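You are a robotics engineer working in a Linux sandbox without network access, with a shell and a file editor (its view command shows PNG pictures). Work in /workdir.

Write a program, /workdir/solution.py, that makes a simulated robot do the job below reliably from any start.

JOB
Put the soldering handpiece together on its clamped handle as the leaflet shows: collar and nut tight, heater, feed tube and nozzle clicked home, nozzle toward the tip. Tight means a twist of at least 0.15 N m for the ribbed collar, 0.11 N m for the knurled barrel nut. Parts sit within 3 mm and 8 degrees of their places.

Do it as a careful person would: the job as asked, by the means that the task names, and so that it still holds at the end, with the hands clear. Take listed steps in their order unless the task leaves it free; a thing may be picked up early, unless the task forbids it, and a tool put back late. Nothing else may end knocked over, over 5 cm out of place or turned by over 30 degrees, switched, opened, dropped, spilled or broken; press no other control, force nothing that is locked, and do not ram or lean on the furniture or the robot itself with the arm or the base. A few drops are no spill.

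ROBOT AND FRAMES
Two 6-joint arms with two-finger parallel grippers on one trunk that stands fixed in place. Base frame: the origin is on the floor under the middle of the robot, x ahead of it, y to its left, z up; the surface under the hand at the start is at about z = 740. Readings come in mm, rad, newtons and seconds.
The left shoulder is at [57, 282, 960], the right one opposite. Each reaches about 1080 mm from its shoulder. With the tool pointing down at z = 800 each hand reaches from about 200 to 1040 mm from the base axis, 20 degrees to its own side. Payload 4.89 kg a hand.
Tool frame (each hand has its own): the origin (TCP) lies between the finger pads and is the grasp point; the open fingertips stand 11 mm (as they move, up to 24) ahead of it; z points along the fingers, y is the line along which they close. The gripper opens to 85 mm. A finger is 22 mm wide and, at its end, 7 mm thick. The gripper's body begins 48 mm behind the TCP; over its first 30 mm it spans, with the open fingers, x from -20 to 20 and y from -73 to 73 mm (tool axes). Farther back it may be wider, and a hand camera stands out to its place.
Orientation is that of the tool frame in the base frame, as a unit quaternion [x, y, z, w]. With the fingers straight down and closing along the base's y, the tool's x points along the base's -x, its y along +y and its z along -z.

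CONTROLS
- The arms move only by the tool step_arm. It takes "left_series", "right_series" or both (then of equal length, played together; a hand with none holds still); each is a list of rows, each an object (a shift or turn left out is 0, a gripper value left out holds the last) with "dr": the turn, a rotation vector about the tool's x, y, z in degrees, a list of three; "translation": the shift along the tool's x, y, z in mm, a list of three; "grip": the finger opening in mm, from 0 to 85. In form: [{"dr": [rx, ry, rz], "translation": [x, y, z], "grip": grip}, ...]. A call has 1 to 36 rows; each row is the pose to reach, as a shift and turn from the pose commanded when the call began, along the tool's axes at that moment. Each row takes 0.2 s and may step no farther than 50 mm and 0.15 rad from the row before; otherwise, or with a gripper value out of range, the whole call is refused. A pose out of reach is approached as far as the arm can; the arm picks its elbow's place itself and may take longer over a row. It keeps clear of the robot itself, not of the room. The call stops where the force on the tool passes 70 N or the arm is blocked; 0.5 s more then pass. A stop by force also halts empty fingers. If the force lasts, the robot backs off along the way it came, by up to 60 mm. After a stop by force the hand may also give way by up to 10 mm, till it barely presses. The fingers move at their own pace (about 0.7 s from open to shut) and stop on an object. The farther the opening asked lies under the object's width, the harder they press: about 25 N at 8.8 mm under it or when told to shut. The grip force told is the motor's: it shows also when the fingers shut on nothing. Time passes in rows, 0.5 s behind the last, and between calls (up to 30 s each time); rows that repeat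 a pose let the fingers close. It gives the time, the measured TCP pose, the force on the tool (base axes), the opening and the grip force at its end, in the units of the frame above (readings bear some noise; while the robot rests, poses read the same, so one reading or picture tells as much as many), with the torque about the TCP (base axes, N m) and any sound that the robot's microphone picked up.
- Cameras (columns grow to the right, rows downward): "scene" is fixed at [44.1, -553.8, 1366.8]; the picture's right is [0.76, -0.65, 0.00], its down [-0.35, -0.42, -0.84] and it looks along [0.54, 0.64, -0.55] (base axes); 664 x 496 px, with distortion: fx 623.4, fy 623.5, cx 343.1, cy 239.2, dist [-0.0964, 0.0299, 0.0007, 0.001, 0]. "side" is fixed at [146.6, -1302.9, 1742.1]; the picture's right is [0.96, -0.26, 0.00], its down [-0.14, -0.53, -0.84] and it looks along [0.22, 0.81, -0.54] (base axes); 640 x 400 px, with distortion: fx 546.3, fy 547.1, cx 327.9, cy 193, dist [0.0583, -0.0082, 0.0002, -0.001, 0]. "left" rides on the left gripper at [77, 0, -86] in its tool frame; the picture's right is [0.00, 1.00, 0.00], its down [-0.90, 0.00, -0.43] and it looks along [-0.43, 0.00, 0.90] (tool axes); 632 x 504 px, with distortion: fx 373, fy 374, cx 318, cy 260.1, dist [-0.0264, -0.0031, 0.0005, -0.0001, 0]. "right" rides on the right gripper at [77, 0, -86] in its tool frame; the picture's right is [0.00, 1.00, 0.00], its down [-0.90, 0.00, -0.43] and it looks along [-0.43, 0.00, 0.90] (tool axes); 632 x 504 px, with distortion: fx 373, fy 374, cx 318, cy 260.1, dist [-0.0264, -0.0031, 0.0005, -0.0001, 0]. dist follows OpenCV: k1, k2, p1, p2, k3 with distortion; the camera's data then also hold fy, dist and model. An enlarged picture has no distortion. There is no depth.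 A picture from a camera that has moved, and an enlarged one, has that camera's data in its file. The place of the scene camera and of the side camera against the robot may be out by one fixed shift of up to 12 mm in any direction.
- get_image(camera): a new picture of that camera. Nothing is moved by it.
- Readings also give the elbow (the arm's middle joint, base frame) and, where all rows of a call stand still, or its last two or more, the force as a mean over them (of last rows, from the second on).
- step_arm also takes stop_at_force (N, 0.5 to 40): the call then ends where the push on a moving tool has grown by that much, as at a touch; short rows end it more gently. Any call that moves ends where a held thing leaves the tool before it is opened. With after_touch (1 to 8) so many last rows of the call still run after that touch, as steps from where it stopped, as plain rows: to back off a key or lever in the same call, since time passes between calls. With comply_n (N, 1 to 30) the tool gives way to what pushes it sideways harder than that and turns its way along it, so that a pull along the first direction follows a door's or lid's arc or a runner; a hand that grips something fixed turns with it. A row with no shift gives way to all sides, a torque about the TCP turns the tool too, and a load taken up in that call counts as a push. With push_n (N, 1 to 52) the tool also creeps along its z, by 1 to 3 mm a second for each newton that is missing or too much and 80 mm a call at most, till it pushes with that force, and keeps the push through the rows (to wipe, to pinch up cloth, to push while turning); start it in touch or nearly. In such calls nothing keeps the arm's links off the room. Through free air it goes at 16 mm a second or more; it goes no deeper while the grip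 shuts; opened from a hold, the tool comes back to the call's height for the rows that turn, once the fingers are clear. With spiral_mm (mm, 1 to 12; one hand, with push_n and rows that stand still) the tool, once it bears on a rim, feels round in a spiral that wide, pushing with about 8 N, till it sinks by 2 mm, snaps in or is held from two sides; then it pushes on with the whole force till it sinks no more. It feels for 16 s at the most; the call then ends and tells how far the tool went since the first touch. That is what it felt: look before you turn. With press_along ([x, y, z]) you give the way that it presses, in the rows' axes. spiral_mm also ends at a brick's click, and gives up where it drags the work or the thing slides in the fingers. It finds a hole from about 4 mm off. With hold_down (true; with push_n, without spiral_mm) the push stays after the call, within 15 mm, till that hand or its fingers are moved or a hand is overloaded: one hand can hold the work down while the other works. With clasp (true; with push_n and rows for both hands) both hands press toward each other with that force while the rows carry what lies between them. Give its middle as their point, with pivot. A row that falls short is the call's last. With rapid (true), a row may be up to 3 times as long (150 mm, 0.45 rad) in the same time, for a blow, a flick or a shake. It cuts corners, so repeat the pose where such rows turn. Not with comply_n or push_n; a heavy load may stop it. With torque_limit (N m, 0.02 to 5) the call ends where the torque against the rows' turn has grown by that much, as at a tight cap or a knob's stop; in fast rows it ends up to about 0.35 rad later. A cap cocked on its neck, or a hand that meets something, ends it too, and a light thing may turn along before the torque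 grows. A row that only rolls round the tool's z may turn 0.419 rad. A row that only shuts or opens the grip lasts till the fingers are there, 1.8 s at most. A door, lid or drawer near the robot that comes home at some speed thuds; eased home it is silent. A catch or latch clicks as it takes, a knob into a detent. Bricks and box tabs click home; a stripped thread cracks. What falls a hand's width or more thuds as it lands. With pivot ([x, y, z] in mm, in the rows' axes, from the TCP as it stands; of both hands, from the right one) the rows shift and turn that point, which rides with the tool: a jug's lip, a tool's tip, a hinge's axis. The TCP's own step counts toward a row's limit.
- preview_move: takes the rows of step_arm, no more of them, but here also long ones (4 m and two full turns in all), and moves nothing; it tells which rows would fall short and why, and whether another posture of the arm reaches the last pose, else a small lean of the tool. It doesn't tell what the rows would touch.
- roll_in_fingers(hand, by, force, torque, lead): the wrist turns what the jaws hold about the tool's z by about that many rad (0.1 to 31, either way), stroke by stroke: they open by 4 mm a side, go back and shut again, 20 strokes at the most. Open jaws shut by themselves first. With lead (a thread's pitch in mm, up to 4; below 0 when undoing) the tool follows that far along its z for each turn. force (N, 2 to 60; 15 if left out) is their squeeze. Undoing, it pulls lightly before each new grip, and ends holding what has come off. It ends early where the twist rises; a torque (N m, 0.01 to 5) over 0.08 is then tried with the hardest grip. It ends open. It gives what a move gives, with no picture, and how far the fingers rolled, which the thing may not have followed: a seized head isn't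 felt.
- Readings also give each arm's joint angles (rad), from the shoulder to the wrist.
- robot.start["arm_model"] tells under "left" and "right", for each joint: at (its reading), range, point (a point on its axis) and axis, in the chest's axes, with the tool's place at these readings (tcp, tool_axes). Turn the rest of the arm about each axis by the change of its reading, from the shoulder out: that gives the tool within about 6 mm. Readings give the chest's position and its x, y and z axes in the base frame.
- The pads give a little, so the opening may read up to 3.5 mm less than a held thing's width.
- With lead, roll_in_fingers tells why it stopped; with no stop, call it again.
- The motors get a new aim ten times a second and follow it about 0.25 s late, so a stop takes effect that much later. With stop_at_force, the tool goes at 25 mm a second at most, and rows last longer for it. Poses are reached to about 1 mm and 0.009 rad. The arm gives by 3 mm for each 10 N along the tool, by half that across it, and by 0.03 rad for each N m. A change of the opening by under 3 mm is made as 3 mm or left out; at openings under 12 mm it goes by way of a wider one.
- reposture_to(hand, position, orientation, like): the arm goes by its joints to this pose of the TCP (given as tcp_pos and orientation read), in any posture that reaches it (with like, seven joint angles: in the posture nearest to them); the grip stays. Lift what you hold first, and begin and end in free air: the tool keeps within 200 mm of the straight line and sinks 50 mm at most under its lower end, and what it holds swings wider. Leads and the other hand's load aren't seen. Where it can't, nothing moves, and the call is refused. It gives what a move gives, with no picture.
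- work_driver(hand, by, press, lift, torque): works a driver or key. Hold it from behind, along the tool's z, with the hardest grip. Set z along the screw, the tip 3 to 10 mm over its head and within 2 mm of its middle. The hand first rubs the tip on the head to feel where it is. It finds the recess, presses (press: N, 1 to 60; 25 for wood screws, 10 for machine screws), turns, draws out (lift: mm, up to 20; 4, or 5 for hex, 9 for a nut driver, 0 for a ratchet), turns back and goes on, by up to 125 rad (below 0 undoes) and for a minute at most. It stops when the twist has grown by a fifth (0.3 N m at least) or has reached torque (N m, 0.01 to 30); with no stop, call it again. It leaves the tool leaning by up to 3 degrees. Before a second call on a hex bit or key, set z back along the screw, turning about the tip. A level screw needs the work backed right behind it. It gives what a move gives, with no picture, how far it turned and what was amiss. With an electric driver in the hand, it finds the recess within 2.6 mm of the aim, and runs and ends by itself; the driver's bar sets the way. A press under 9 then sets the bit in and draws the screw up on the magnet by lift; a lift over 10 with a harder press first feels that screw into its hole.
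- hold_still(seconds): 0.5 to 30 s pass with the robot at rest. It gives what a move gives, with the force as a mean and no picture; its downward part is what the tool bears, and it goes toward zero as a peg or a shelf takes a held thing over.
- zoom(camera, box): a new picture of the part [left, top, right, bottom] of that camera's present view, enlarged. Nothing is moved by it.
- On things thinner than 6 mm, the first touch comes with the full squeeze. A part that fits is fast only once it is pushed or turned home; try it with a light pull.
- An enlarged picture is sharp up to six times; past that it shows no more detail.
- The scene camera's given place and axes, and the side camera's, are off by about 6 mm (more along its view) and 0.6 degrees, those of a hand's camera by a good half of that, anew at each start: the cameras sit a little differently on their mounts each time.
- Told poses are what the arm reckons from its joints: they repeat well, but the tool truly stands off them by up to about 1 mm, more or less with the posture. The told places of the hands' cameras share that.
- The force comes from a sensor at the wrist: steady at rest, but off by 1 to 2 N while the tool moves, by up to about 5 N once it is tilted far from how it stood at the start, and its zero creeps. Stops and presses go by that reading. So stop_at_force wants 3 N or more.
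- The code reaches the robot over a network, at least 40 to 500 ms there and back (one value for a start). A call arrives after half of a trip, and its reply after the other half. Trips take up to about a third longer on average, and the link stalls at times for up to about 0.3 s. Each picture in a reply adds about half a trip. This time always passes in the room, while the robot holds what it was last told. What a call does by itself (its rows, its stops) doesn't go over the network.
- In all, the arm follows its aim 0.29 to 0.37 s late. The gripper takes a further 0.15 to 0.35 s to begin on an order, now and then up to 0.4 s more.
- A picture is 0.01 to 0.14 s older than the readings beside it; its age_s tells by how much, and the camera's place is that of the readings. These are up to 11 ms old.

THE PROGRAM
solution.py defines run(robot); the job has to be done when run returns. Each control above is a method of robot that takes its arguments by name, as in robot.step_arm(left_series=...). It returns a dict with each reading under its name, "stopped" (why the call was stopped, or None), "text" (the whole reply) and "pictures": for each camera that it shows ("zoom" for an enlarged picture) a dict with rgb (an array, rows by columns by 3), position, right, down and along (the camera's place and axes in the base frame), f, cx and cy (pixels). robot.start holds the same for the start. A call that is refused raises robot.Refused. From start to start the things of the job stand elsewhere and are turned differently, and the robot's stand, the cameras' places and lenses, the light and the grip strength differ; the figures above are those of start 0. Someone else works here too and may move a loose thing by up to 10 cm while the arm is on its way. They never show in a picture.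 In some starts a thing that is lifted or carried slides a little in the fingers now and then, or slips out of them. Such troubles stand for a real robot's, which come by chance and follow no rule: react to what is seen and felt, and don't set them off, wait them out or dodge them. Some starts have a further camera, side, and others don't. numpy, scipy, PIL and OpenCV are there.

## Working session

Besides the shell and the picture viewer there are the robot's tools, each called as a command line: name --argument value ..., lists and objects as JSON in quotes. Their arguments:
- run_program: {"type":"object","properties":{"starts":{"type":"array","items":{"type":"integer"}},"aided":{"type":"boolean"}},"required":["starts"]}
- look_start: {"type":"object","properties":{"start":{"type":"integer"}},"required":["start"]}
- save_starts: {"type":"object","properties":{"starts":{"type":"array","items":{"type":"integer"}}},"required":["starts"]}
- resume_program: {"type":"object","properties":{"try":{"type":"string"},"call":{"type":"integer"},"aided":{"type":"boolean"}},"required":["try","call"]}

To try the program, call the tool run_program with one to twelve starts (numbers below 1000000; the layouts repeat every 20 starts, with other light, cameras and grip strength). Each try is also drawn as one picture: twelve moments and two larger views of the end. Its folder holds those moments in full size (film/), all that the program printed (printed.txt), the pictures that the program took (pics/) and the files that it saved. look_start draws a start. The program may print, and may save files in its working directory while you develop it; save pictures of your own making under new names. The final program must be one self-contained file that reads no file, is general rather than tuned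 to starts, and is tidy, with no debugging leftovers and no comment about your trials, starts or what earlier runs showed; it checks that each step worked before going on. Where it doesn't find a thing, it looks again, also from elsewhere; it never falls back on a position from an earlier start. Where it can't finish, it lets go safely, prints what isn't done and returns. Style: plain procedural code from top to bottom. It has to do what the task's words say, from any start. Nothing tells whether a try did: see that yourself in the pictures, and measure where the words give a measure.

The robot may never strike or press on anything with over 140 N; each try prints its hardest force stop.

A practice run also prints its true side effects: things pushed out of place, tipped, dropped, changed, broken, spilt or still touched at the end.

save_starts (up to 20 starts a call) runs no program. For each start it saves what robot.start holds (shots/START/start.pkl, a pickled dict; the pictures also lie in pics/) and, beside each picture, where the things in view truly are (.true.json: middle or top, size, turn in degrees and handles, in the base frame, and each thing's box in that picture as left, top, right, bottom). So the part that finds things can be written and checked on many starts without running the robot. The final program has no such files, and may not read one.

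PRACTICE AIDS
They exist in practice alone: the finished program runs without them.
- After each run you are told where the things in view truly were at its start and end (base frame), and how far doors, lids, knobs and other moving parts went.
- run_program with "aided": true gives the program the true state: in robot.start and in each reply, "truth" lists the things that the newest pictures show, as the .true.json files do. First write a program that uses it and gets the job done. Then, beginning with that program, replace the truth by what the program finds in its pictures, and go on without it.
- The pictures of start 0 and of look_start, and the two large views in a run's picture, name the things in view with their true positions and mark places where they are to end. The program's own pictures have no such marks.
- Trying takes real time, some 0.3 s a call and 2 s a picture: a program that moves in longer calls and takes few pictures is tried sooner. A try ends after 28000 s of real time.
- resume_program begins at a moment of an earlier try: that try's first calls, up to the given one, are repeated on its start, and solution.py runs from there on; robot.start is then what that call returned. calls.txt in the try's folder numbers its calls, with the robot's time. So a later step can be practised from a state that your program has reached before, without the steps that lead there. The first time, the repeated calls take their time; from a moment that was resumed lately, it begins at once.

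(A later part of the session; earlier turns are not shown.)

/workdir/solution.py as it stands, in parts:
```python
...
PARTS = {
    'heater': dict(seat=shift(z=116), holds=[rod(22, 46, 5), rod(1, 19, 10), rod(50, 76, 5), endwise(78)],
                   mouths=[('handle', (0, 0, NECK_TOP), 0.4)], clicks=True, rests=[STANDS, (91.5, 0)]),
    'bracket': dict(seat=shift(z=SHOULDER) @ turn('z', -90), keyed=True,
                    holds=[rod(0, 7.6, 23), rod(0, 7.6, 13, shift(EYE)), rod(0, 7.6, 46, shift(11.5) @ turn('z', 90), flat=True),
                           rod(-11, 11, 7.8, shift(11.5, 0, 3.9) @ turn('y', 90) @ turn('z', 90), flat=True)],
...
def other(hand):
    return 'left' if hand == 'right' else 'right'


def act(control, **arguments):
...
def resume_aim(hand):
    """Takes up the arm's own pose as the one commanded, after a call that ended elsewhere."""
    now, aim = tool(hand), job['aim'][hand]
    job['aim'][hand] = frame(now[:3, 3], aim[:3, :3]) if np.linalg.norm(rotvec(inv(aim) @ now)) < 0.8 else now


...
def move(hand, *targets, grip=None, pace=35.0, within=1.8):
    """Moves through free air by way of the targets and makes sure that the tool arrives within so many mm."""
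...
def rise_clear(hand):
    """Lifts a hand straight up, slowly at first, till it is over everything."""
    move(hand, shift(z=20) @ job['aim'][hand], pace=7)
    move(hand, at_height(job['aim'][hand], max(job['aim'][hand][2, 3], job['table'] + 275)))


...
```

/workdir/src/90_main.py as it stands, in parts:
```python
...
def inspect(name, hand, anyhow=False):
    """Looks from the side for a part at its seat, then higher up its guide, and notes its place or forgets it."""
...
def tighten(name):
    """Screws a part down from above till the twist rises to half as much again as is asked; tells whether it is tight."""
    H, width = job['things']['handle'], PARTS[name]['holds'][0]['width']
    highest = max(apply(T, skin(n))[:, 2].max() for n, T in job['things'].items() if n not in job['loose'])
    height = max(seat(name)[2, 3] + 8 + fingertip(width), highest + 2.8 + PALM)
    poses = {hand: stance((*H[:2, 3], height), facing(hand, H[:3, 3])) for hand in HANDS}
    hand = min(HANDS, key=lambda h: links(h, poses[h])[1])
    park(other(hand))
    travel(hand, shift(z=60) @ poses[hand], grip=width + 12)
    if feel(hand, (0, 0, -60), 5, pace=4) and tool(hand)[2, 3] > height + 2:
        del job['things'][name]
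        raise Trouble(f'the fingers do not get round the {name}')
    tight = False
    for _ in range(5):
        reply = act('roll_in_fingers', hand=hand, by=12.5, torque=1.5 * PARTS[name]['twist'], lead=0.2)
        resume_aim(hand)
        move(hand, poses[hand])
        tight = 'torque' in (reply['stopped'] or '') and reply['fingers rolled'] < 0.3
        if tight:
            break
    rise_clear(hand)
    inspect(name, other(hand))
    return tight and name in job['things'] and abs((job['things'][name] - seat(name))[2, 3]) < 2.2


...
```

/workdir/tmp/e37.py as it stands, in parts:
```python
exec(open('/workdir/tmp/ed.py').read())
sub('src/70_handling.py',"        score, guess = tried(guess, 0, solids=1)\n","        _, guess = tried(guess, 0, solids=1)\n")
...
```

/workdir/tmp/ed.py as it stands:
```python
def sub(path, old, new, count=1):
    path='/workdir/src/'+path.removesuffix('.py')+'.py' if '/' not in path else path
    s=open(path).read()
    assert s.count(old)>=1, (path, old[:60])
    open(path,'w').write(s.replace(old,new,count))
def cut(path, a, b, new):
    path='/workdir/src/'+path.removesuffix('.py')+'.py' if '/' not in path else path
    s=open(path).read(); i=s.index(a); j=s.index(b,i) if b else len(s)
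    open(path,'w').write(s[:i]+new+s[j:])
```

```bash
cd /workdir; cat > tmp/e38.py <<'E'
exec(open('/workdir/tmp/ed.py').read())
sub('src/90_main.py','''"""Screws a part down from above till the twist rises to half as much again as is asked; tells whether it is tight."""''','''"""Screws a part down from above till the twist has twice risen well over what is asked; tells whether it is tight."""''')
cut('src/90_main.py',"    tight = False\n","    rise_clear(hand)\n    inspect(name, other(hand))\n    return tight",'''    stops = 0
    # Where the fingers keep slipping before the stop, a smaller margin has to do.
    for margin in (1.5, 1.5, 1.5, 1.5, 1.35, 1.35, 1.2, 1.2):
        reply = act('roll_in_fingers', hand=hand, by=12.5, torque=margin * PARTS[name]['twist'], lead=0.2)
        resume_aim(hand)
        move(hand, poses[hand])
        stops += 'torque' in (reply['stopped'] or '')
        if stops == 2:
            break
''')
sub('src/90_main.py',"    return tight and name in","    return stops == 2 and name in")
E
./py tmp/e38.py; python3 build.py; sed -n '/^def tighten/,/^def free_hands/p' solution.py; rm -rf tmp/src_run029; cp -r src tmp/src_run029; cp solution.py tmp/sol_run029.py; cat src/65_survey.py
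```

```text
1913 lines
unused top: {'run'}
def tighten(name):
    """Screws a part down from above till the twist has twice risen well over what is asked; tells whether it is tight."""
    H, width = job['things']['handle'], PARTS[name]['holds'][0]['width']
    highest = max(apply(T, skin(n))[:, 2].max() for n, T in job['things'].items() if n not in job['loose'])
    height = max(seat(name)[2, 3] + 8 + fingertip(width), highest + 2.8 + PALM)
    poses = {hand: stance((*H[:2, 3], height), facing(hand, H[:3, 3])) for hand in HANDS}
    hand = min(HANDS, key=lambda h: links(h, poses[h])[1])
    park(other(hand))
    travel(hand, shift(z=60) @ poses[hand], grip=width + 12)
    if feel(hand, (0, 0, -60), 5, pace=4) and tool(hand)[2, 3] > height + 2:
        del job['things'][name]
        raise Trouble(f'the fingers do not get round the {name}')
    stops = 0
    # Where the fingers keep slipping before the stop, a smaller margin has to do.
    for margin in (1.5, 1.5, 1.5, 1.5, 1.35, 1.35, 1.2, 1.2):
        reply = act('roll_in_fingers', hand=hand, by=12.5, torque=margin * PARTS[name]['twist'], lead=0.2)
        resume_aim(hand)
        move(hand, poses[hand])
        stops += 'torque' in (reply['stopped'] or '')
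        if stops == 2:
            break
    rise_clear(hand)
    inspect(name, other(hand))
    return stops == 2 and name in job['things'] and abs((job['things'][name] - seat(name))[2, 3]) < 2.2


def free_hands():


# ---------------------------------------------------------------- the survey of the bench

def footprint(name, T, above=-1e3):
    mask, points = np.zeros(MAP_SIZE, bool), apply(T, skin(name))
    mask[cells(points[points[:, 2] > job['table'] + above])] = True
    return mask


def taken():
    """The cells on which loose parts are known to be."""
    return np.any([np.zeros(MAP_SIZE, bool)] + [footprint(name, T) for name, T in job['things'].items() if name in job['loose']], axis=0)


def in_most(views, masks):
    """The cells that are marked in the masks of most of the views that show them."""
    shown = np.sum([view['seen'] for view in views], axis=0)
    marked = np.sum([view['seen'] & mask for view, mask in zip(views, masks)], axis=0)
    return marked >= np.maximum(1, np.minimum(shown, 0.5 * shown + 0.9))


def map_bench(views):
    """Notes how high the bench stands under the loose things; gives the cells where a small thing shows."""
    (bare, pale), odd = np.zeros((2, *MAP_SIZE), bool), []
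    for view in views:
        tint = colours(view['flat']) - view['mat']
        green = np.hypot(tint[..., 0], tint[..., 1]) < 0.2
        stands_out = np.linalg.norm(colours(view['flat']) - colours(cv2.medianBlur(view['flat'], 45)), axis=2) > 0.16
        bare |= view['seen'] & green
        pale |= view['seen'] & ~green & (tint[..., 2] > 0.1) & (tint[..., 1] < 0.2)
        odd.append(grown(grown(view['seen'] & stands_out, 10), -6))
    bare = grown(max(patches(grown(bare, -1), 1), key=np.count_nonzero), 1)
    shown = np.any([view['seen'] for view in views], axis=0)
    clamp = grown(footprint('handle', job['things']['handle']), 1)
    ground, wide = np.where(clamp, PLATE, 0).astype(np.float32), np.zeros(MAP_SIZE, bool)
    for patch in patches(grown(~bare & ~grown(clamp, 4), -15), 1):
        patch = grown(patch, 15)
        if patch.sum() > 40000 or not shown[patch].all():
            wide |= grown(patch, 8) & ~bare
        elif patch.sum() > 2500:
            corners = cv2.boxPoints(cv2.minAreaRect(cv2.findNonZero(np.uint8(patch))))
            cv2.fillConvexPoly(ground, corners.round().astype(np.int32), PLATE)
    # Wide things count as 40 mm high; from a wide pale one, as a leaflet, a steep slope rises away from the robot.
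    ground[wide], sheets = 40, np.zeros(MAP_SIZE, np.uint8)
    for patch in patches(grown(wide & pale, 2), 3000):
        if grown(patch, -22).any():
            cv2.fillConvexPoly(sheets, cv2.convexHull(cv2.findNonZero(np.uint8(patch))), 1)
    slope = np.minimum(2.0 * np.cumsum(np.maximum.accumulate(sheets, axis=0), axis=0), 270)
    job['ground'] = job['table'] + np.where(slope > 0, slope + 5, ground).astype(np.float32)
    job['left_end'] = MAP_CORNER[1] + np.flatnonzero(bare.sum(0) > 40)[-1]
    jaws = grown(footprint('handle', job['things']['handle'], 12), 3)
    return in_most(views, odd) & ~grown(wide, 9) & ~jaws


def altered(views):
    """The cells that look different from how they did in the first survey."""
    masks = []
    for view, (flat, seen) in zip(views, job['before']):
        now, before, both = colours(view['flat']), colours(flat), view['seen'] & seen
        now -= np.median((now - before)[both], axis=0)
        excess = np.maximum(now - cv2.dilate(before, disc(1)), cv2.erode(before, disc(1)) - now).max(2)
        masks.append(grown(cv2.blur(np.float32(both & (excess > 0.1)), (3, 3)) > 0.4, 7))
    return in_most(views[:len(masks)], masks) & (job['ground'] < job['table'] + 20)


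def brassy(view, name, T):
    """Whether the yellowest of a part's place in a view is as far from grey as brass is."""
    uv = pixels(view, apply(inv(view['eye']) @ T, skin(name)[::7]))
    tint = colours(sample(view['rgb'], uv[None]))[0]
    return np.percentile(tint[:, 1] / 1.5 - tint[:, 0], 85) > 0.4


def settle(views, name, T):
    """Fits a loose part's frame in several views, each of which may be a little out.

    Gives its agreement in the best two, the frame, and how many of its edges lie right on edges in the pictures."""
    centre = frame(apply(T, middle(name)))

    def posed(x):
        return centre @ nudge(x[:6]) @ inv(centre) @ T

    sights = [(view, BODIES[name], lambda x, k=k, view=view: shift(*x[6 + 2 * k:8 + 2 * k]) @ inv(view['eye']) @ posed(x),
               in_view(view, [name])) for k, view in enumerate(views)]
    upright = abs(T[2, 2]) > 0.999
    spread = [2, 2] + ([1, 0.01, 0.01] if upright else [3, 4, 4]) + [6] + [1.2] * 2 * len(views)
    x, scores = locate(sights, np.zeros(len(spread)), spread, 4)
    score = np.sort(scores)[-2:].mean()
    if 'brass' in PARTS[name]:
        score -= 0.3 * (PARTS[name]['brass'] != (np.mean([brassy(view, name, posed(x)) for view in views]) >= 0.5))
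    gaps = apply(posed(x), skin(name))[:, 2].min() - job['table'] - np.array([0, PLATE])
    gap = gaps[np.abs(gaps).argmin()]
    print('      ', name, centre[:3, 3], 'tilt %.0f' % lean(T), '%.2f' % score, x[:6])  #D
    return score, shift(z=-gap * (gap < 3.5)) @ posed(x), sum(hits(view, body, place(x), hiders) for view, body, place, hiders in sights)


def guesses(views, name, rests, spots):
    """The few frames at which a part's outline lies best on the edges in two of the views."""
    places = np.argwhere(spots[::2, ::2]) * 2
    tiles = np.unique(places // 70, axis=0, return_inverse=True)[1].ravel()
    found = []
    for tile in (places[tiles == k] for k in set(tiles)):
        points = np.column_stack([tile + MAP_CORNER, job['ground'][tuple(tile.T)]])
        mine = [view for view in views if view['seen'][tuple(tile.T)].any()]
        for tilt, spin in rests:
            for yaw in [0] if tilt % 180 == 0 and not PARTS[name].get('keyed') else range(0, 360, 15):
                T = turn('z', yaw) @ lying(name, tilt, spin)
                scores = np.sort([np.zeros(len(tile))] + [sweep(view, name, T, points, 3) * view['seen'][tuple(tile.T)]
                                                          for view in mine], axis=0)[-2:].sum(0)
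                found.append((scores.max(), frame(points[scores.argmax()]) @ T))
    best = []
    for score, T in sorted(found, key=lambda f: -f[0]):
        if len(best) < 3 + len(rests) and sum(np.linalg.norm(apply(T - U, middle(name))) < 12 for U in best) < min(2, len(rests)):
            best.append(T)
    return best


def check(views, name, T):
    """Fits a guess at a loose part in all views that show it; gives its agreement and its frame."""
    centre = frame(apply(T, middle(name)))
    views = [excerpt(view, centre[:3, 3], middle(name)[2] + 40) for view in views if view['seen'][cells(centre[None, :3, 3])][0]]
    if len(views) < 2:
        return 0.0, T
    best = settle(views, name, T)[:2]
    for yaw in (7, -7) if PARTS[name].get('keyed') or abs(T[2, 2]) < 0.98 else ():
        if 0.42 < best[0] < 0.72:
            best = max(best, settle(views, name, centre @ turn('z', yaw) @ inv(centre) @ T)[:2], key=lambda f: f[0])
    return best


def admit(found, least):
    """Gives parts the places that bear them out well enough; the clearest matches choose first."""
    for score, T, name in sorted(found, key=lambda f: -f[0]):
        if score > least and name not in job['things'] and (footprint(name, T) & taken()).sum() < 12:
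            job['things'][name] = T
            print('found', name, '%.2f' % score, apply(T, middle(name)), 'tilt %.0f' % lean(T))  #D


def recognise(views, names, spots):
    """Checks that parts are where they were, and seeks the others at the spots, resting as they usually do."""
    admit([(*check(views, name, job['things'].pop(name)), name) for name in names if name in job['things']], 0.62)
    admit([(*check(views, name, T), name) for name in names if name not in job['things']
           for T in guesses(views, name, PARTS[name]['rests'][:1], spots & ~grown(taken(), 5))], 0.68)


def lies(name):
    return PARTS[name]['rests'] + PARTS[name].get('leans', [])


def attitudes(name):
    """Turns in which a fallen part may rest, flat or leaning on something."""
    yaws = range(0, 360, 6)
    for tilt, spin in lies(name):
        if tilt % 180:
            yield from (turn('z', yaw) @ turn('y', tilt + more) @ turn('z', spin) for yaw in yaws for more in (-11, 0, 11))
        else:
            yield from (turn('z', yaw) @ turn('y', tilt) for yaw in (yaws if PARTS[name].get('keyed') else [0]))


def search(views, name, point):
    """The few frames near a point, however turned, at which a part's outline lies best on the edges of all views."""
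    def tried(R, near, reach, shrink):
        T = frame((*near[:2], 0), R[:3, :3]) @ frame(-middle(name))
        T = shift(z=job['table'] - apply(T, marks)[:, 2].min()) @ T
        ticks = np.linspace(-reach, reach, 31)
        shifts = np.stack(np.meshgrid(ticks, ticks, (0, PLATE)), -1).reshape(31, -1, 3)
        scores = sum(slider(view, rough_edges(name, at), at, reach + PLATE, shrink, 1.6)(shifts @ view['eye'][:3, :3])
                     for view, at in ((view, inv(view['eye']) @ T) for view in views))
        return scores.max(), frame(shifts.reshape(-1, 3)[scores.argmax()]) @ T

    marks, best = skin(name)[::9], []
    for _, T in sorted((tried(R, point, 19, 4) for R in attitudes(name)), key=lambda t: -t[0]):
        if len(best) < 6 and all(np.abs(apply(T - U, marks)).max() > 7 for U in best):
            best.append(T)
    for k, step in itertools.product(range(len(best)), (8, 8, 4, 4, 2)):
        ticks = (0, -step, step)
        turns = [nudge((0, 0, 0, *a)) for a in itertools.product(ticks, ticks, ticks if PARTS[name].get('keyed') else [0])]
        best[k] = max((tried(best[k] @ R, apply(best[k], middle(name)), 5, 3) for R in turns), key=lambda t: t[0])[1]
    return best


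def scrutinise(name, point):
    """Looks round a point for a part, and notes how it lies where that is clear."""
    views = look_round(point, max(80, 2 * middle(name)[2] + 45))
    if views:
        best = max((settle(views, name, T) for T in search(views, name, point)), key=lambda f: f[0])
        score, T, _ = max(best, settle(views, name, best[1] @ frame(2 * middle(name)) @ turn('x', 180)), key=lambda f: f[2])
        for view in views: show('round', view, [(BODIES[name], inv(view['eye']) @ T, ())])  #D
        admit([(score, T, name)], 0.52)


def pursue(views, name, spots, tried):
    """Has a close look at the likeliest of the spots that have not been tried, till the part is found."""
    found = [check(views, name, T) for T in guesses(views, name, lies(name), spots & ~grown(taken(), 3))]
    for score, T in sorted(found, key=lambda f: -f[0]):
        point = apply(T, middle(name))
        if name not in job['things'] and score > 0.2 and all(np.linalg.norm((point - p)[:2]) > 14 for p in tried):
            tried.append(point)
            scrutinise(name, point)


def overviews():
    """Yields a growing list of sharp views of the whole bench, first from four lookouts, then from further ones."""
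    views = []
    for hand in HANDS:
        park(hand)
    for lookout in ((-190, 150, 0, 0), (60, 200, 90, 0), (-20, 150, 0, -5), (-260, 260, 0, -12)):
        lookouts(job['things']['handle'][:2, 3], *lookout)
        for hand in HANDS:
            views.append(panorama(hand))
            views[-1].update(zip(('flat', 'seen', 'mat'), lay_flat(views[-1])))
        if len(views) >= 4:
            yield views


def survey():
    """Maps the bench and finds the parts on it."""
    tried = {name: [] for name in PARTS}
    for views in overviews():
        spots = map_bench(views)
        recognise(views, PARTS, spots)
        for name in (name for name in PARTS if name not in job['things']):
            pursue(views, name, spots, tried[name])
        job['before'] = [(view['flat'], view['seen']) for view in views]
        job['haunts'] = {name: grown(footprint(name, job['things'][name]), 4) if name in job['things'] else spots for name in PARTS}
        if all(name in job['things'] for name in PARTS):
            return


def retrace(name):
    """Seeks a part that has gone astray where the bench has changed, and where the part was at first."""
    tried = []
    for views in overviews():
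        changed = altered(views)
        recognise(views, [n for n in job['loose'] if n != name], changed)
        pursue(views, name, changed | job['haunts'][name], tried)
        if name in job['things']:
            return
    raise Trouble(f'the {name} is not to be seen')
```

run_program --starts '[113,114,115,116,117,118,119,120,121,122,123,124]'

```text
start 113: the program ran to its end; ended at 1039 s after 397 calls; force stops 0; side effects: none; picture: runs/029_start113/film.png
truly, at the start (base frame, mm): feed bracket middle [689.0, 36.0, 744.0], turned 124.0 degrees; brass spacer middle [411.0, -28.0, 747.0], turned 52.0 degrees; soldering tip middle [550.0, 240.0, 776.0], turned 90.0 degrees; steel barrel middle [513.0, -67.0, 765.0], turned -5.0 degrees; ceramic heater middle [610.0, 240.0, 787.0], turned -90.0 degrees; ribbed collar middle [684.0, -20.0, 753.0], turned 78.0 degrees; knurled barrel nut middle [550.0, -155.0, 747.0], turned 63.0 degrees; feed tube middle [625.0, -100.0, 780.0], turned -90.0 degrees; bent nozzle middle [616.0, -160.0, 772.0], turned 0.0 degrees; orange-banded potentiometer middle [529.0, -313.0, 761.0], turned -90.0 degrees; orange-sleeved lead middle [637.0, -313.0, 760.0]; blue-banded potentiometer middle [529.0, -359.0, 761.0], turned -90.0 degrees; blue-sleeved lead middle [637.0, -359.0, 760.0]; purple-banded potentiometer middle [529.0, -405.0, 761.0], turned -90.0 degrees; purple-sleeved lead middle [637.0, -405.0, 760.0]; red-banded potentiometer middle [529.0, -451.0, 761.0], turned -90.0 degrees
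truly, at the end (base frame, mm): feed bracket middle [560.0, 18.0, 856.0], turned -89.0 degrees; soldering tip middle [560.0, 30.0, 935.0], turned 61.0 degrees; steel barrel middle [560.0, 30.0, 917.0], turned 43.0 degrees; ceramic heater middle [560.0, 30.0, 895.0], turned -121.0 degrees; ribbed collar middle [560.0, 30.0, 876.0], turned 123.0 degrees; knurled barrel nut middle [560.0, 30.0, 892.0], turned 98.0 degrees; feed tube middle [561.0, 2.0, 884.0], turned -44.0 degrees; bent nozzle middle [561.0, 10.0, 932.0], turned -90.0 degrees; orange-banded potentiometer middle [529.0, -313.0, 761.0], turned -90.0 degrees; blue-banded potentiometer middle [529.0, -359.0, 761.0], turned -90.0 degrees; purple-banded potentiometer middle [529.0, -405.0, 761.0], turned -90.0 degrees; red-banded potentiometer middle [529.0, -451.0, 761.0], turned -90.0 degrees; green-banded potentiometer middle [529.0, -497.0, 761.0], turned -90.0 degrees; orange-sleeved lead middle [637.0, -313.0, 760.0]; blue-sleeved lead middle [637.0, -359.0, 760.0]; purple-sleeved lead middle [637.0, -405.0, 760.0]
#397 The handpiece is assembled.

start 114: the program ran to its end; ended at 932 s after 413 calls; force stops 0; side effects: none; picture: runs/029_start114/film.png
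truly, at the start (base frame, mm): feed bracket middle [667.0, -32.0, 744.0], turned 36.0 degrees; brass spacer middle [455.0, 329.0, 747.0], turned -78.0 degrees; soldering tip middle [550.0, 240.0, 776.0], turned 90.0 degrees; steel barrel middle [719.0, 315.0, 765.0], turned -45.0 degrees; ceramic heater middle [610.0, 240.0, 787.0], turned -90.0 degrees; ribbed collar middle [329.0, -25.0, 753.0], turned 131.0 degrees; knurled barrel nut middle [489.0, -51.0, 747.0], turned 86.0 degrees; feed tube middle [625.0, -100.0, 780.0], turned -90.0 degrees; bent nozzle middle [616.0, -160.0, 772.0], turned 0.0 degrees; orange-sleeved lead middle [637.0, -313.0, 760.0]; blue-sleeved lead middle [637.0, -359.0, 760.0]; three-way plug middle [740.0, -317.0, 745.0], turned -90.0 degrees; purple-sleeved lead middle [637.0, -405.0, 760.0]; three-way plug middle [740.0, -354.0, 745.0], turned -90.0 degrees; orange-banded potentiometer middle [529.0, -313.0, 761.0], turned -90.0 degrees; blue-banded potentiometer middle [529.0, -359.0, 761.0], turned -90.0 degrees
truly, at the end (base frame, mm): feed bracket middle [560.0, 19.0, 856.0], turned -90.0 degrees; brass spacer middle [560.0, 30.0, 899.0], turned -107.0 degrees; soldering tip middle [560.0, 30.0, 935.0], turned 61.0 degrees; steel barrel middle [560.0, 30.0, 917.0], turned -76.0 degrees; ceramic heater middle [560.0, 30.0, 895.0], turned -120.0 degrees; ribbed collar middle [560.0, 30.0, 876.0], turned 45.0 degrees; knurled barrel nut middle [560.0, 30.0, 892.0], turned 134.0 degrees; feed tube middle [560.0, 3.0, 884.0], turned -44.0 degrees; bent nozzle middle [560.0, 12.0, 932.0], turned -90.0 degrees; orange-banded potentiometer middle [529.0, -313.0, 761.0], turned -90.0 degrees; blue-banded potentiometer middle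 [529.0, -359.0, 761.0], turned -90.0 degrees; purple-banded potentiometer middle [529.0, -405.0, 761.0], turned -90.0 degrees; red-banded potentiometer middle [529.0, -451.0, 761.0], turned -90.0 degrees; green-banded potentiometer middle [529.0, -497.0, 761.0], turned -90.0 degrees; orange-sleeved lead middle [637.0, -313.0, 760.0]; blue-sleeved lead middle [637.0, -359.0, 760.0]
#413 The handpiece is assembled.

start 115: the program ran to its end; ended at 1170 s after 411 calls; force stops 0; side effects: none; picture: runs/029_start115/film.png
truly, at the start (base frame, mm): feed bracket middle [331.0, 65.0, 744.0], turned -78.0 degrees; brass spacer middle [503.0, -146.0, 747.0], turned 137.0 degrees; soldering tip middle [550.0, 240.0, 776.0], turned 90.0 degrees; steel barrel middle [636.0, -43.0, 765.0], turned 159.0 degrees; ceramic heater middle [610.0, 240.0, 787.0], turned -90.0 degrees; ribbed collar middle [705.0, -222.0, 753.0], turned -74.0 degrees; knurled barrel nut middle [385.0, -142.0, 747.0], turned 102.0 degrees; feed tube middle [625.0, -100.0, 780.0], turned -90.0 degrees; bent nozzle middle [616.0, -160.0, 772.0], turned 0.0 degrees; orange-sleeved lead middle [637.0, -313.0, 760.0]; blue-sleeved lead middle [637.0, -359.0, 760.0]; three-way plug middle [740.0, -317.0, 745.0], turned -90.0 degrees; orange-banded potentiometer middle [529.0, -313.0, 761.0], turned -90.0 degrees; purple-sleeved lead middle [637.0, -405.0, 760.0]; three-way plug middle [740.0, -354.0, 745.0], turned -90.0 degrees; blue-banded potentiometer middle [529.0, -359.0, 761.0], turned -90.0 degrees
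truly, at the end (base frame, mm): feed bracket middle [560.0, 19.0, 856.0], turned -89.0 degrees; brass spacer middle [560.0, 30.0, 899.0], turned -177.0 degrees; soldering tip middle [560.0, 30.0, 935.0], turned 60.0 degrees; steel barrel middle [560.0, 30.0, 917.0], turned 158.0 degrees; ceramic heater middle [560.0, 30.0, 895.0], turned -120.0 degrees; ribbed collar middle [560.0, 30.0, 876.0], turned 176.0 degrees; knurled barrel nut middle [560.0, 30.0, 892.0], turned 154.0 degrees; feed tube middle [561.0, 2.0, 884.0], turned -44.0 degrees; bent nozzle middle [561.0, 11.0, 932.0], turned -90.0 degrees; orange-banded potentiometer middle [529.0, -313.0, 761.0], turned -90.0 degrees; blue-banded potentiometer middle [529.0, -359.0, 761.0], turned -90.0 degrees; purple-banded potentiometer middle [529.0, -405.0, 761.0], turned -90.0 degrees; red-banded potentiometer middle [529.0, -451.0, 761.0], turned -90.0 degrees; green-banded potentiometer middle [529.0, -497.0, 761.0], turned -90.0 degrees; orange-sleeved lead middle [637.0, -313.0, 760.0]; blue-sleeved lead middle [637.0, -359.0, 760.0]
#411 The handpiece is assembled.

start 116: the program ran to its end; ended at 1019 s after 379 calls; force stops 0; side effects: none; picture: runs/029_start116/film.png
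truly, at the start (base frame, mm): feed bracket middle [640.0, 77.0, 744.0], turned -112.0 degrees; brass spacer middle [431.0, 160.0, 747.0], turned 86.0 degrees; soldering tip middle [550.0, 290.0, 776.0], turned 90.0 degrees; steel barrel middle [554.0, 229.0, 773.0], turned -51.0 degrees; ceramic heater middle [610.0, 290.0, 787.0], turned -90.0 degrees; ribbed collar middle [436.0, -74.0, 753.0], turned 90.0 degrees; knurled barrel nut middle [417.0, 27.0, 747.0], turned -128.0 degrees; feed tube middle [625.0, -50.0, 780.0], turned -90.0 degrees; bent nozzle middle [617.0, -110.0, 772.0], turned 0.0 degrees; orange-banded potentiometer middle [529.0, -263.0, 761.0], turned -90.0 degrees; orange-sleeved lead middle [637.0, -262.0, 760.0]; blue-banded potentiometer middle [529.0, -309.0, 761.0], turned -90.0 degrees; blue-sleeved lead middle [637.0, -309.0, 760.0]; leaflet middle [841.0, -9.0, 873.0], turned -98.0 degrees; purple-banded potentiometer middle [529.0, -355.0, 761.0], turned -90.0 degrees; purple-sleeved lead middle [637.0, -354.0, 760.0]
truly, at the end (base frame, mm): feed bracket middle [561.0, 69.0, 856.0], turned -90.0 degrees; brass spacer middle [560.0, 80.0, 899.0], turned 147.0 degrees; soldering tip middle [560.0, 80.0, 935.0], turned 76.0 degrees; steel barrel middle [560.0, 80.0, 917.0], turned -60.0 degrees; ceramic heater middle [560.0, 80.0, 895.0], turned -105.0 degrees; ribbed collar middle [560.0, 80.0, 876.0], turned -175.0 degrees; knurled barrel nut middle [560.0, 80.0, 892.0], turned -58.0 degrees; feed tube middle [561.0, 52.0, 884.0], turned -30.0 degrees; bent nozzle middle [561.0, 61.0, 932.0], turned -90.0 degrees; blue-banded potentiometer middle [529.0, -309.0, 761.0], turned -90.0 degrees; purple-banded potentiometer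 middle [529.0, -355.0, 761.0], turned -90.0 degrees; orange-banded potentiometer middle [529.0, -263.0, 761.0], turned -90.0 degrees; red-banded potentiometer middle [529.0, -401.0, 761.0], turned -90.0 degrees; green-banded potentiometer middle [529.0, -447.0, 761.0], turned -90.0 degrees; blue-sleeved lead middle [637.0, -309.0, 760.0]; purple-sleeved lead middle [637.0, -354.0, 760.0]
#379 The handpiece is assembled.

start 117: the program ran to its end; ended at 1093 s after 440 calls; force stops 0; side effects: none; picture: runs/029_start117/film.png
truly, at the start (base frame, mm): feed bracket middle [644.0, 23.0, 744.0], turned 61.0 degrees; brass spacer middle [439.0, 85.0, 747.0], turned 147.0 degrees; soldering tip middle [550.0, 240.0, 776.0], turned 90.0 degrees; steel barrel middle [657.0, -32.0, 765.0], turned -170.0 degrees; ceramic heater middle [610.0, 240.0, 787.0], turned -90.0 degrees; ribbed collar middle [416.0, -132.0, 753.0], turned 130.0 degrees; knurled barrel nut middle [360.0, -80.0, 747.0], turned 53.0 degrees; feed tube middle [625.0, -100.0, 780.0], turned -90.0 degrees; bent nozzle middle [616.0, -160.0, 772.0], turned 0.0 degrees; orange-banded potentiometer middle [529.0, -313.0, 761.0], turned -90.0 degrees; orange-sleeved lead middle [637.0, -313.0, 760.0]; blue-banded potentiometer middle [529.0, -359.0, 761.0], turned -90.0 degrees; blue-sleeved lead middle [637.0, -359.0, 760.0]; purple-banded potentiometer middle [529.0, -405.0, 761.0], turned -90.0 degrees; purple-sleeved lead middle [637.0, -405.0, 760.0]; three-way plug middle [740.0, -317.0, 745.0], turned -90.0 degrees
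truly, at the end (base frame, mm): feed bracket middle [560.0, 19.0, 856.0], turned -90.0 degrees; brass spacer middle [560.0, 30.0, 899.0], turned -167.0 degrees; soldering tip middle [560.0, 30.0, 935.0], turned 58.0 degrees; steel barrel middle [560.0, 30.0, 917.0], turned -145.0 degrees; ceramic heater middle [560.0, 30.0, 895.0], turned -121.0 degrees; ribbed collar middle [560.0, 30.0, 876.0], turned 179.0 degrees; knurled barrel nut middle [560.0, 30.0, 892.0], turned 103.0 degrees; feed tube middle [560.0, 2.0, 884.0], turned -44.0 degrees; bent nozzle middle [560.0, 11.0, 932.0], turned -92.0 degrees; orange-banded potentiometer middle [529.0, -313.0, 761.0], turned -90.0 degrees; blue-banded potentiometer middle [529.0, -359.0, 761.0], turned -90.0 degrees; purple-banded potentiometer middle [529.0, -405.0, 761.0], turned -90.0 degrees; red-banded potentiometer middle [529.0, -451.0, 761.0], turned -90.0 degrees; green-banded potentiometer middle [529.0, -497.0, 761.0], turned -90.0 degrees; orange-sleeved lead middle [637.0, -313.0, 760.0]; blue-sleeved lead middle [637.0, -359.0, 760.0]
#107 Setback: the heater does not enter.
#440 The handpiece is assembled.

start 118: the program ran to its end; ended at 1240 s after 468 calls; force stops 0; side effects: none; picture: runs/029_start118/film.png
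truly, at the start (base frame, mm): feed bracket middle [761.0, 29.0, 744.0], turned -118.0 degrees; brass spacer middle [572.0, 279.0, 747.0], turned -132.0 degrees; soldering tip middle [650.0, 290.0, 776.0], turned 90.0 degrees; steel barrel middle [779.0, 169.0, 765.0], turned -43.0 degrees; ceramic heater middle [710.0, 290.0, 787.0], turned -90.0 degrees; ribbed collar middle [761.0, -166.0, 753.0], turned -4.0 degrees; knurled barrel nut middle [666.0, -71.0, 747.0], turned 42.0 degrees; feed tube middle [725.0, -50.0, 780.0], turned -90.0 degrees; bent nozzle middle [716.0, -110.0, 772.0], turned 0.0 degrees; orange-banded potentiometer middle [629.0, -263.0, 761.0], turned -90.0 degrees; blue-banded potentiometer middle [629.0, -309.0, 761.0], turned -90.0 degrees; purple-banded potentiometer middle [629.0, -355.0, 761.0], turned -90.0 degrees; orange-sleeved lead middle [737.0, -263.0, 760.0]; blue-sleeved lead middle [737.0, -309.0, 760.0]; red-banded potentiometer middle [629.0, -401.0, 761.0], turned -90.0 degrees
truly, at the end (base frame, mm): feed bracket middle [660.0, 69.0, 856.0], turned -88.0 degrees; brass spacer middle [660.0, 80.0, 899.0], turned -145.0 degrees; soldering tip middle [660.0, 80.0, 935.0], turned 75.0 degrees; steel barrel middle [660.0, 80.0, 917.0], turned -64.0 degrees; ceramic heater middle [660.0, 80.0, 895.0], turned -105.0 degrees; ribbed collar middle [660.0, 80.0, 876.0], turned 136.0 degrees; knurled barrel nut middle [660.0, 80.0, 892.0], turned 74.0 degrees; feed tube middle [661.0, 52.0, 884.0], turned -30.0 degrees; bent nozzle middle [661.0, 61.0, 932.0], turned -90.0 degrees; blue-banded potentiometer middle [629.0, -309.0, 761.0], turned -90.0 degrees; purple-banded potentiometer middle [629.0, -355.0, 761.0],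 turned -90.0 degrees; orange-banded potentiometer middle [629.0, -263.0, 761.0], turned -90.0 degrees; red-banded potentiometer middle [629.0, -401.0, 761.0], turned -90.0 degrees; green-banded potentiometer middle [629.0, -447.0, 761.0], turned -90.0 degrees
#107 Setback: the bracket is no longer where it was.
#468 The handpiece is assembled.

start 119: the program ran to its end; ended at 1035 s after 393 calls; force stops 0; side effects: none; picture: runs/029_start119/film.png
truly, at the start (base frame, mm): feed bracket middle [746.0, 80.0, 744.0], turned -64.0 degrees; brass spacer middle [775.0, -87.0, 747.0], turned -75.0 degrees; soldering tip middle [650.0, 240.0, 776.0], turned 90.0 degrees; steel barrel middle [787.0, 251.0, 765.0], turned -116.0 degrees; ceramic heater middle [710.0, 240.0, 787.0], turned -90.0 degrees; ribbed collar middle [590.0, 105.0, 753.0], turned 166.0 degrees; knurled barrel nut middle [559.0, 44.0, 747.0], turned 55.0 degrees; feed tube middle [725.0, -100.0, 780.0], turned -90.0 degrees; bent nozzle middle [716.0, -160.0, 772.0], turned 0.0 degrees; orange-banded potentiometer middle [629.0, -313.0, 761.0], turned -90.0 degrees; blue-banded potentiometer middle [629.0, -359.0, 761.0], turned -90.0 degrees
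truly, at the end (base frame, mm): feed bracket middle [661.0, 19.0, 856.0], turned -89.0 degrees; brass spacer middle [660.0, 30.0, 899.0], turned -60.0 degrees; soldering tip middle [660.0, 30.0, 935.0], turned 45.0 degrees; steel barrel middle [660.0, 30.0, 917.0], turned -103.0 degrees; ceramic heater middle [660.0, 30.0, 895.0], turned -105.0 degrees; ribbed collar middle [660.0, 30.0, 876.0], turned -19.0 degrees; knurled barrel nut middle [660.0, 30.0, 892.0], turned 117.0 degrees; feed tube middle [661.0, 2.0, 884.0], turned -45.0 degrees; bent nozzle middle [661.0, 11.0, 932.0], turned -89.0 degrees; orange-banded potentiometer middle [629.0, -313.0, 761.0], turned -90.0 degrees; blue-banded potentiometer middle [629.0, -359.0, 761.0], turned -90.0 degrees; purple-banded potentiometer middle [629.0, -405.0, 761.0], turned -90.0 degrees; red-banded potentiometer middle [629.0, -451.0, 761.0], turned -90.0 degrees; green-banded potentiometer middle [629.0, -497.0, 761.0], turned -90.0 degrees
#393 The handpiece is assembled.

start 120: the program ran to its end; ended at 1085 s after 388 calls; force stops 0; side effects: none; picture: runs/029_start120/film.png
truly, at the start (base frame, mm): feed bracket middle [477.0, -17.0, 744.0], turned 106.0 degrees; brass spacer middle [559.0, -130.0, 747.0], turned -82.0 degrees; soldering tip middle [550.0, 240.0, 776.0], turned 90.0 degrees; steel barrel middle [590.0, 185.0, 773.0], turned -31.0 degrees; ceramic heater middle [610.0, 240.0, 787.0], turned -90.0 degrees; ribbed collar middle [633.0, -17.0, 753.0], turned -8.0 degrees; knurled barrel nut middle [418.0, -128.0, 747.0], turned -124.0 degrees; feed tube middle [625.0, -100.0, 780.0], turned -90.0 degrees; bent nozzle middle [616.0, -160.0, 772.0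], turned 0.0 degrees; orange-banded potentiometer middle [529.0, -313.0, 761.0], turned -90.0 degrees; orange-sleeved lead middle [637.0, -313.0, 760.0]; blue-banded potentiometer middle [529.0, -359.0, 761.0], turned -90.0 degrees; leaflet middle [838.0, -17.0, 873.0], turned -79.0 degrees; blue-sleeved lead middle [637.0, -359.0, 760.0]
truly, at the end (base frame, mm): feed bracket middle [560.0, 19.0, 856.0], turned -90.0 degrees; brass spacer middle [560.0, 30.0, 899.0], turned -51.0 degrees; soldering tip middle [560.0, 30.0, 935.0], turned 61.0 degrees; steel barrel middle [560.0, 30.0, 917.0], turned -57.0 degrees; ceramic heater middle [560.0, 30.0, 895.0], turned -120.0 degrees; ribbed collar middle [560.0, 30.0, 876.0], turned -86.0 degrees; knurled barrel nut middle [560.0, 30.0, 892.0], turned -71.0 degrees; feed tube middle [560.0, 2.0, 884.0], turned -44.0 degrees; bent nozzle middle [560.0, 11.0, 932.0], turned -90.0 degrees; orange-banded potentiometer middle [529.0, -313.0, 761.0], turned -90.0 degrees; blue-banded potentiometer middle [529.0, -359.0, 761.0], turned -90.0 degrees; purple-banded potentiometer middle [529.0, -405.0, 761.0], turned -90.0 degrees; red-banded potentiometer middle [529.0, -451.0, 761.0], turned -90.0 degrees; green-banded potentiometer middle [529.0, -497.0, 761.0], turned -90.0 degrees; orange-sleeved lead middle [637.0, -313.0, 760.0]; blue-sleeved lead middle [637.0, -359.0, 760.0]
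#388 The handpiece is assembled.

start 121: the program ran to its end; ended at 1021 s after 414 calls; force stops 0; side effects: none; picture: runs/029_start121/film.png
truly, at the start (base frame, mm): feed bracket middle [747.0, -110.0, 744.0], turned -152.0 degrees; brass spacer middle [460.0, 154.0, 747.0], turned -122.0 degrees; soldering tip middle [600.0, 240.0, 776.0], turned 90.0 degrees; steel barrel middle [475.0, 44.0, 765.0], turned 39.0 degrees; ceramic heater middle [660.0, 240.0, 787.0], turned -90.0 degrees; ribbed collar middle [534.0, -39.0, 753.0], turned -59.0 degrees; knurled barrel nut middle [701.0, 15.0, 747.0], turned 151.0 degrees; feed tube middle [675.0, -100.0, 780.0], turned -90.0 degrees; bent nozzle middle [666.0, -160.0, 772.0], turned 0.0 degrees; orange-banded potentiometer middle [579.0, -313.0, 761.0], turned -90.0 degrees; blue-banded potentiometer middle [579.0, -359.0, 761.0], turned -90.0 degrees; purple-banded potentiometer middle [579.0, -405.0, 761.0], turned -90.0 degrees; orange-sleeved lead middle [687.0, -313.0, 760.0]; blue-sleeved lead middle [687.0, -359.0, 760.0]; red-banded potentiometer middle [579.0, -451.0, 761.0], turned -90.0 degrees; purple-sleeved lead middle [687.0, -405.0, 760.0]
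truly, at the end (base frame, mm): feed bracket middle [610.0, 18.0, 856.0], turned -89.0 degrees; brass spacer middle [610.0, 30.0, 899.0], turned -150.0 degrees; soldering tip middle [610.0, 30.0, 935.0], turned 60.0 degrees; steel barrel middle [610.0, 30.0, 917.0], turned 87.0 degrees; ceramic heater middle [610.0, 30.0, 895.0], turned -120.0 degrees; ribbed collar middle [610.0, 30.0, 876.0], turned 125.0 degrees; knurled barrel nut middle [610.0, 30.0, 892.0], turned 109.0 degrees; feed tube middle [611.0, 2.0, 884.0], turned -45.0 degrees; bent nozzle middle [611.0, 11.0, 932.0], turned -91.0 degrees; orange-banded potentiometer middle [579.0, -313.0, 761.0], turned -90.0 degrees; blue-banded potentiometer middle [579.0, -359.0, 761.0], turned -90.0 degrees; purple-banded potentiometer middle [579.0, -405.0, 761.0], turned -90.0 degrees; red-banded potentiometer middle [579.0, -451.0, 761.0], turned -90.0 degrees; green-banded potentiometer middle [579.0, -497.0, 761.0], turned -90.0 degrees; orange-sleeved lead middle [687.0, -313.0, 760.0]; blue-sleeved lead middle [687.0, -359.0, 760.0]
#414 The handpiece is assembled.

start 122: the program ran to its end; ended at 1786 s after 873 calls; force stops 0; side effects: none; picture: runs/029_start122/film.png
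truly, at the start (base frame, mm): feed bracket middle [616.0, -229.0, 744.0], turned -106.0 degrees; brass spacer middle [487.0, 228.0, 747.0], turned 61.0 degrees; soldering tip middle [550.0, 240.0, 776.0], turned 90.0 degrees; steel barrel middle [692.0, 67.0, 765.0], turned 170.0 degrees; ceramic heater middle [610.0, 240.0, 787.0], turned -90.0 degrees; ribbed collar middle [405.0, 78.0, 753.0], turned 90.0 degrees; knurled barrel nut middle [474.0, -168.0, 747.0], turned 134.0 degrees; feed tube middle [625.0, -100.0, 780.0], turned -90.0 degrees; bent nozzle middle [616.0, -160.0, 772.0], turned 0.0 degrees; orange-banded potentiometer middle [529.0, -313.0, 761.0], turned -90.0 degrees; orange-sleeved lead middle [637.0, -313.0, 760.0]; leaflet middle [835.0, -2.0, 873.0], turned -96.0 degrees; blue-banded potentiometer middle [529.0, -359.0, 761.0], turned -90.0 degrees; blue-sleeved lead middle [637.0, -359.0, 760.0]; purple-banded potentiometer middle [529.0, -405.0, 761.0], turned -90.0 degrees; purple-sleeved lead middle [637.0, -405.0, 760.0]
truly, at the end (base frame, mm): feed bracket middle [560.0, 18.0, 856.0], turned -90.0 degrees; brass spacer middle [560.0, 30.0, 899.0], turned 37.0 degrees; soldering tip middle [560.0, 30.0, 935.0], turned 61.0 degrees; steel barrel middle [560.0, 30.0, 917.0], turned 140.0 degrees; ceramic heater middle [560.0, 30.0, 895.0], turned -122.0 degrees; ribbed collar middle [560.0, 30.0, 876.0], turned 120.0 degrees; knurled barrel nut middle [560.0, 30.0, 892.0], turned -180.0 degrees; feed tube middle [605.0, -159.0, 750.0], turned 114.0 degrees; bent nozzle middle [616.0, -160.0, 772.0], turned -1.0 degrees; orange-banded potentiometer middle [529.0, -313.0, 761.0], turned -90.0 degrees; blue-banded potentiometer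 middle [529.0, -359.0, 761.0], turned -90.0 degrees; purple-banded potentiometer middle [529.0, -405.0, 761.0], turned -90.0 degrees; red-banded potentiometer middle [529.0, -451.0, 761.0], turned -90.0 degrees; green-banded potentiometer middle [529.0, -497.0, 761.0], turned -90.0 degrees; orange-sleeved lead middle [637.0, -313.0, 760.0]; blue-sleeved lead middle [637.0, -359.0, 760.0]
#327 Setback: the tube slipped out of the fingers.
#462 Setback: the tube is not to be seen.
#596 Setback: the tube is not to be seen.
#725 Setback: the tube is not to be seen.
#861 Setback: the tube is not to be seen.
#867 Giving up: the tube could not be fitted.
#873 Not done: tube, nozzle.

start 123: the program ran to its end; ended at 942 s after 402 calls; force stops 0; side effects: none; picture: runs/029_start123/film.png
truly, at the start (base frame, mm): feed bracket middle [464.0, 181.0, 744.0], turned -109.0 degrees; brass spacer middle [542.0, 9.0, 747.0], turned 95.0 degrees; soldering tip middle [550.0, 340.0, 776.0], turned 90.0 degrees; steel barrel middle [517.0, 241.0, 765.0], turned 24.0 degrees; ceramic heater middle [610.0, 340.0, 787.0], turned -90.0 degrees; ribbed collar middle [678.0, -94.0, 753.0], turned 4.0 degrees; knurled barrel nut middle [686.0, -1.0, 747.0], turned -172.0 degrees; feed tube middle [625.0, 0.0, 780.0], turned -90.0 degrees; bent nozzle middle [616.0, -60.0, 772.0], turned 0.0 degrees; orange-banded potentiometer middle [529.0, -213.0, 761.0], turned -90.0 degrees; orange-sleeved lead middle [637.0, -213.0, 760.0]; blue-banded potentiometer middle [529.0, -259.0, 761.0], turned -90.0 degrees; blue-sleeved lead middle [637.0, -259.0, 760.0]; purple-banded potentiometer middle [529.0, -305.0, 761.0], turned -90.0 degrees; purple-sleeved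 lead middle [637.0, -305.0, 760.0]; red-banded potentiometer middle [529.0, -351.0, 761.0], turned -90.0 degrees
truly, at the end (base frame, mm): feed bracket middle [560.0, 119.0, 856.0], turned -89.0 degrees; brass spacer middle [560.0, 130.0, 899.0], turned 156.0 degrees; soldering tip middle [560.0, 130.0, 935.0], turned 77.0 degrees; steel barrel middle [560.0, 130.0, 917.0], turned 11.0 degrees; ceramic heater middle [560.0, 130.0, 895.0], turned -105.0 degrees; ribbed collar middle [560.0, 130.0, 876.0], turned -175.0 degrees; knurled barrel nut middle [560.0, 130.0, 892.0], turned -137.0 degrees; feed tube middle [561.0, 102.0, 884.0], turned -44.0 degrees; bent nozzle middle [561.0, 111.0, 932.0], turned -91.0 degrees; red-banded potentiometer middle [529.0, -351.0, 761.0], turned -90.0 degrees; purple-banded potentiometer middle [529.0, -305.0, 761.0], turned -90.0 degrees; green-banded potentiometer middle [529.0, -397.0, 761.0], turned -90.0 degrees; blue-banded potentiometer middle [529.0, -259.0, 761.0], turned -90.0 degrees; orange-banded potentiometer middle [529.0, -213.0, 761.0], turned -90.0 degrees; red-sleeved lead middle [637.0, -350.0, 760.0]; purple-sleeved lead middle [637.0, -305.0, 760.0]
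#402 The handpiece is assembled.

start 124: the program ran to its end; ended at 1264 s after 509 calls; force stops 0; side effects: none; picture: runs/029_start124/film.png
truly, at the start (base frame, mm): feed bracket middle [679.0, 53.0, 744.0], turned 54.0 degrees; brass spacer middle [666.0, -7.0, 747.0], turned 19.0 degrees; soldering tip middle [550.0, 240.0, 776.0], turned 90.0 degrees; steel barrel middle [673.0, 313.0, 765.0], turned 140.0 degrees; ceramic heater middle [610.0, 240.0, 787.0], turned -90.0 degrees; ribbed collar middle [670.0, 116.0, 753.0], turned -105.0 degrees; knurled barrel nut middle [622.0, 36.0, 747.0], turned -172.0 degrees; feed tube middle [625.0, -100.0, 780.0], turned -90.0 degrees; bent nozzle middle [616.0, -160.0, 772.0], turned 0.0 degrees; orange-banded potentiometer middle [529.0, -313.0, 761.0], turned -90.0 degrees; orange-sleeved lead middle [637.0, -313.0, 760.0]; blue-banded potentiometer middle [529.0, -359.0, 761.0], turned -90.0 degrees; blue-sleeved lead middle [637.0, -359.0, 760.0]; tub of rivets middle [871.0, 409.0, 769.0], turned -77.0 degrees; purple-banded potentiometer middle [529.0, -405.0, 761.0], turned -90.0 degrees; purple-sleeved lead middle [637.0, -405.0, 760.0]
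truly, at the end (base frame, mm): feed bracket middle [560.0, 19.0, 856.0], turned -89.0 degrees; brass spacer middle [560.0, 30.0, 899.0], turned 25.0 degrees; soldering tip middle [560.0, 30.0, 935.0], turned 57.0 degrees; steel barrel middle [560.0, 30.0, 917.0], turned 117.0 degrees; ceramic heater middle [560.0, 30.0, 895.0], turned -120.0 degrees; ribbed collar middle [560.0, 30.0, 876.0], turned 37.0 degrees; knurled barrel nut middle [560.0, 30.0, 892.0], turned -35.0 degrees; feed tube middle [561.0, 2.0, 884.0], turned -45.0 degrees; bent nozzle middle [561.0, 11.0, 932.0], turned -89.0 degrees; orange-banded potentiometer middle [529.0, -313.0, 761.0], turned -90.0 degrees; blue-banded potentiometer middle [529.0, -359.0, 761.0], turned -90.0 degrees; purple-banded potentiometer middle [529.0, -405.0, 761.0], turned -90.0 degrees; red-banded potentiometer middle [529.0, -451.0, 761.0], turned -90.0 degrees; green-banded potentiometer middle [529.0, -497.0, 761.0], turned -90.0 degrees; orange-sleeved lead middle [637.0, -313.0, 760.0]; blue-sleeved lead middle [637.0, -359.0, 760.0]
#388 Setback: the nozzle slipped out of the fingers.
#509 The handpiece is assembled.
```

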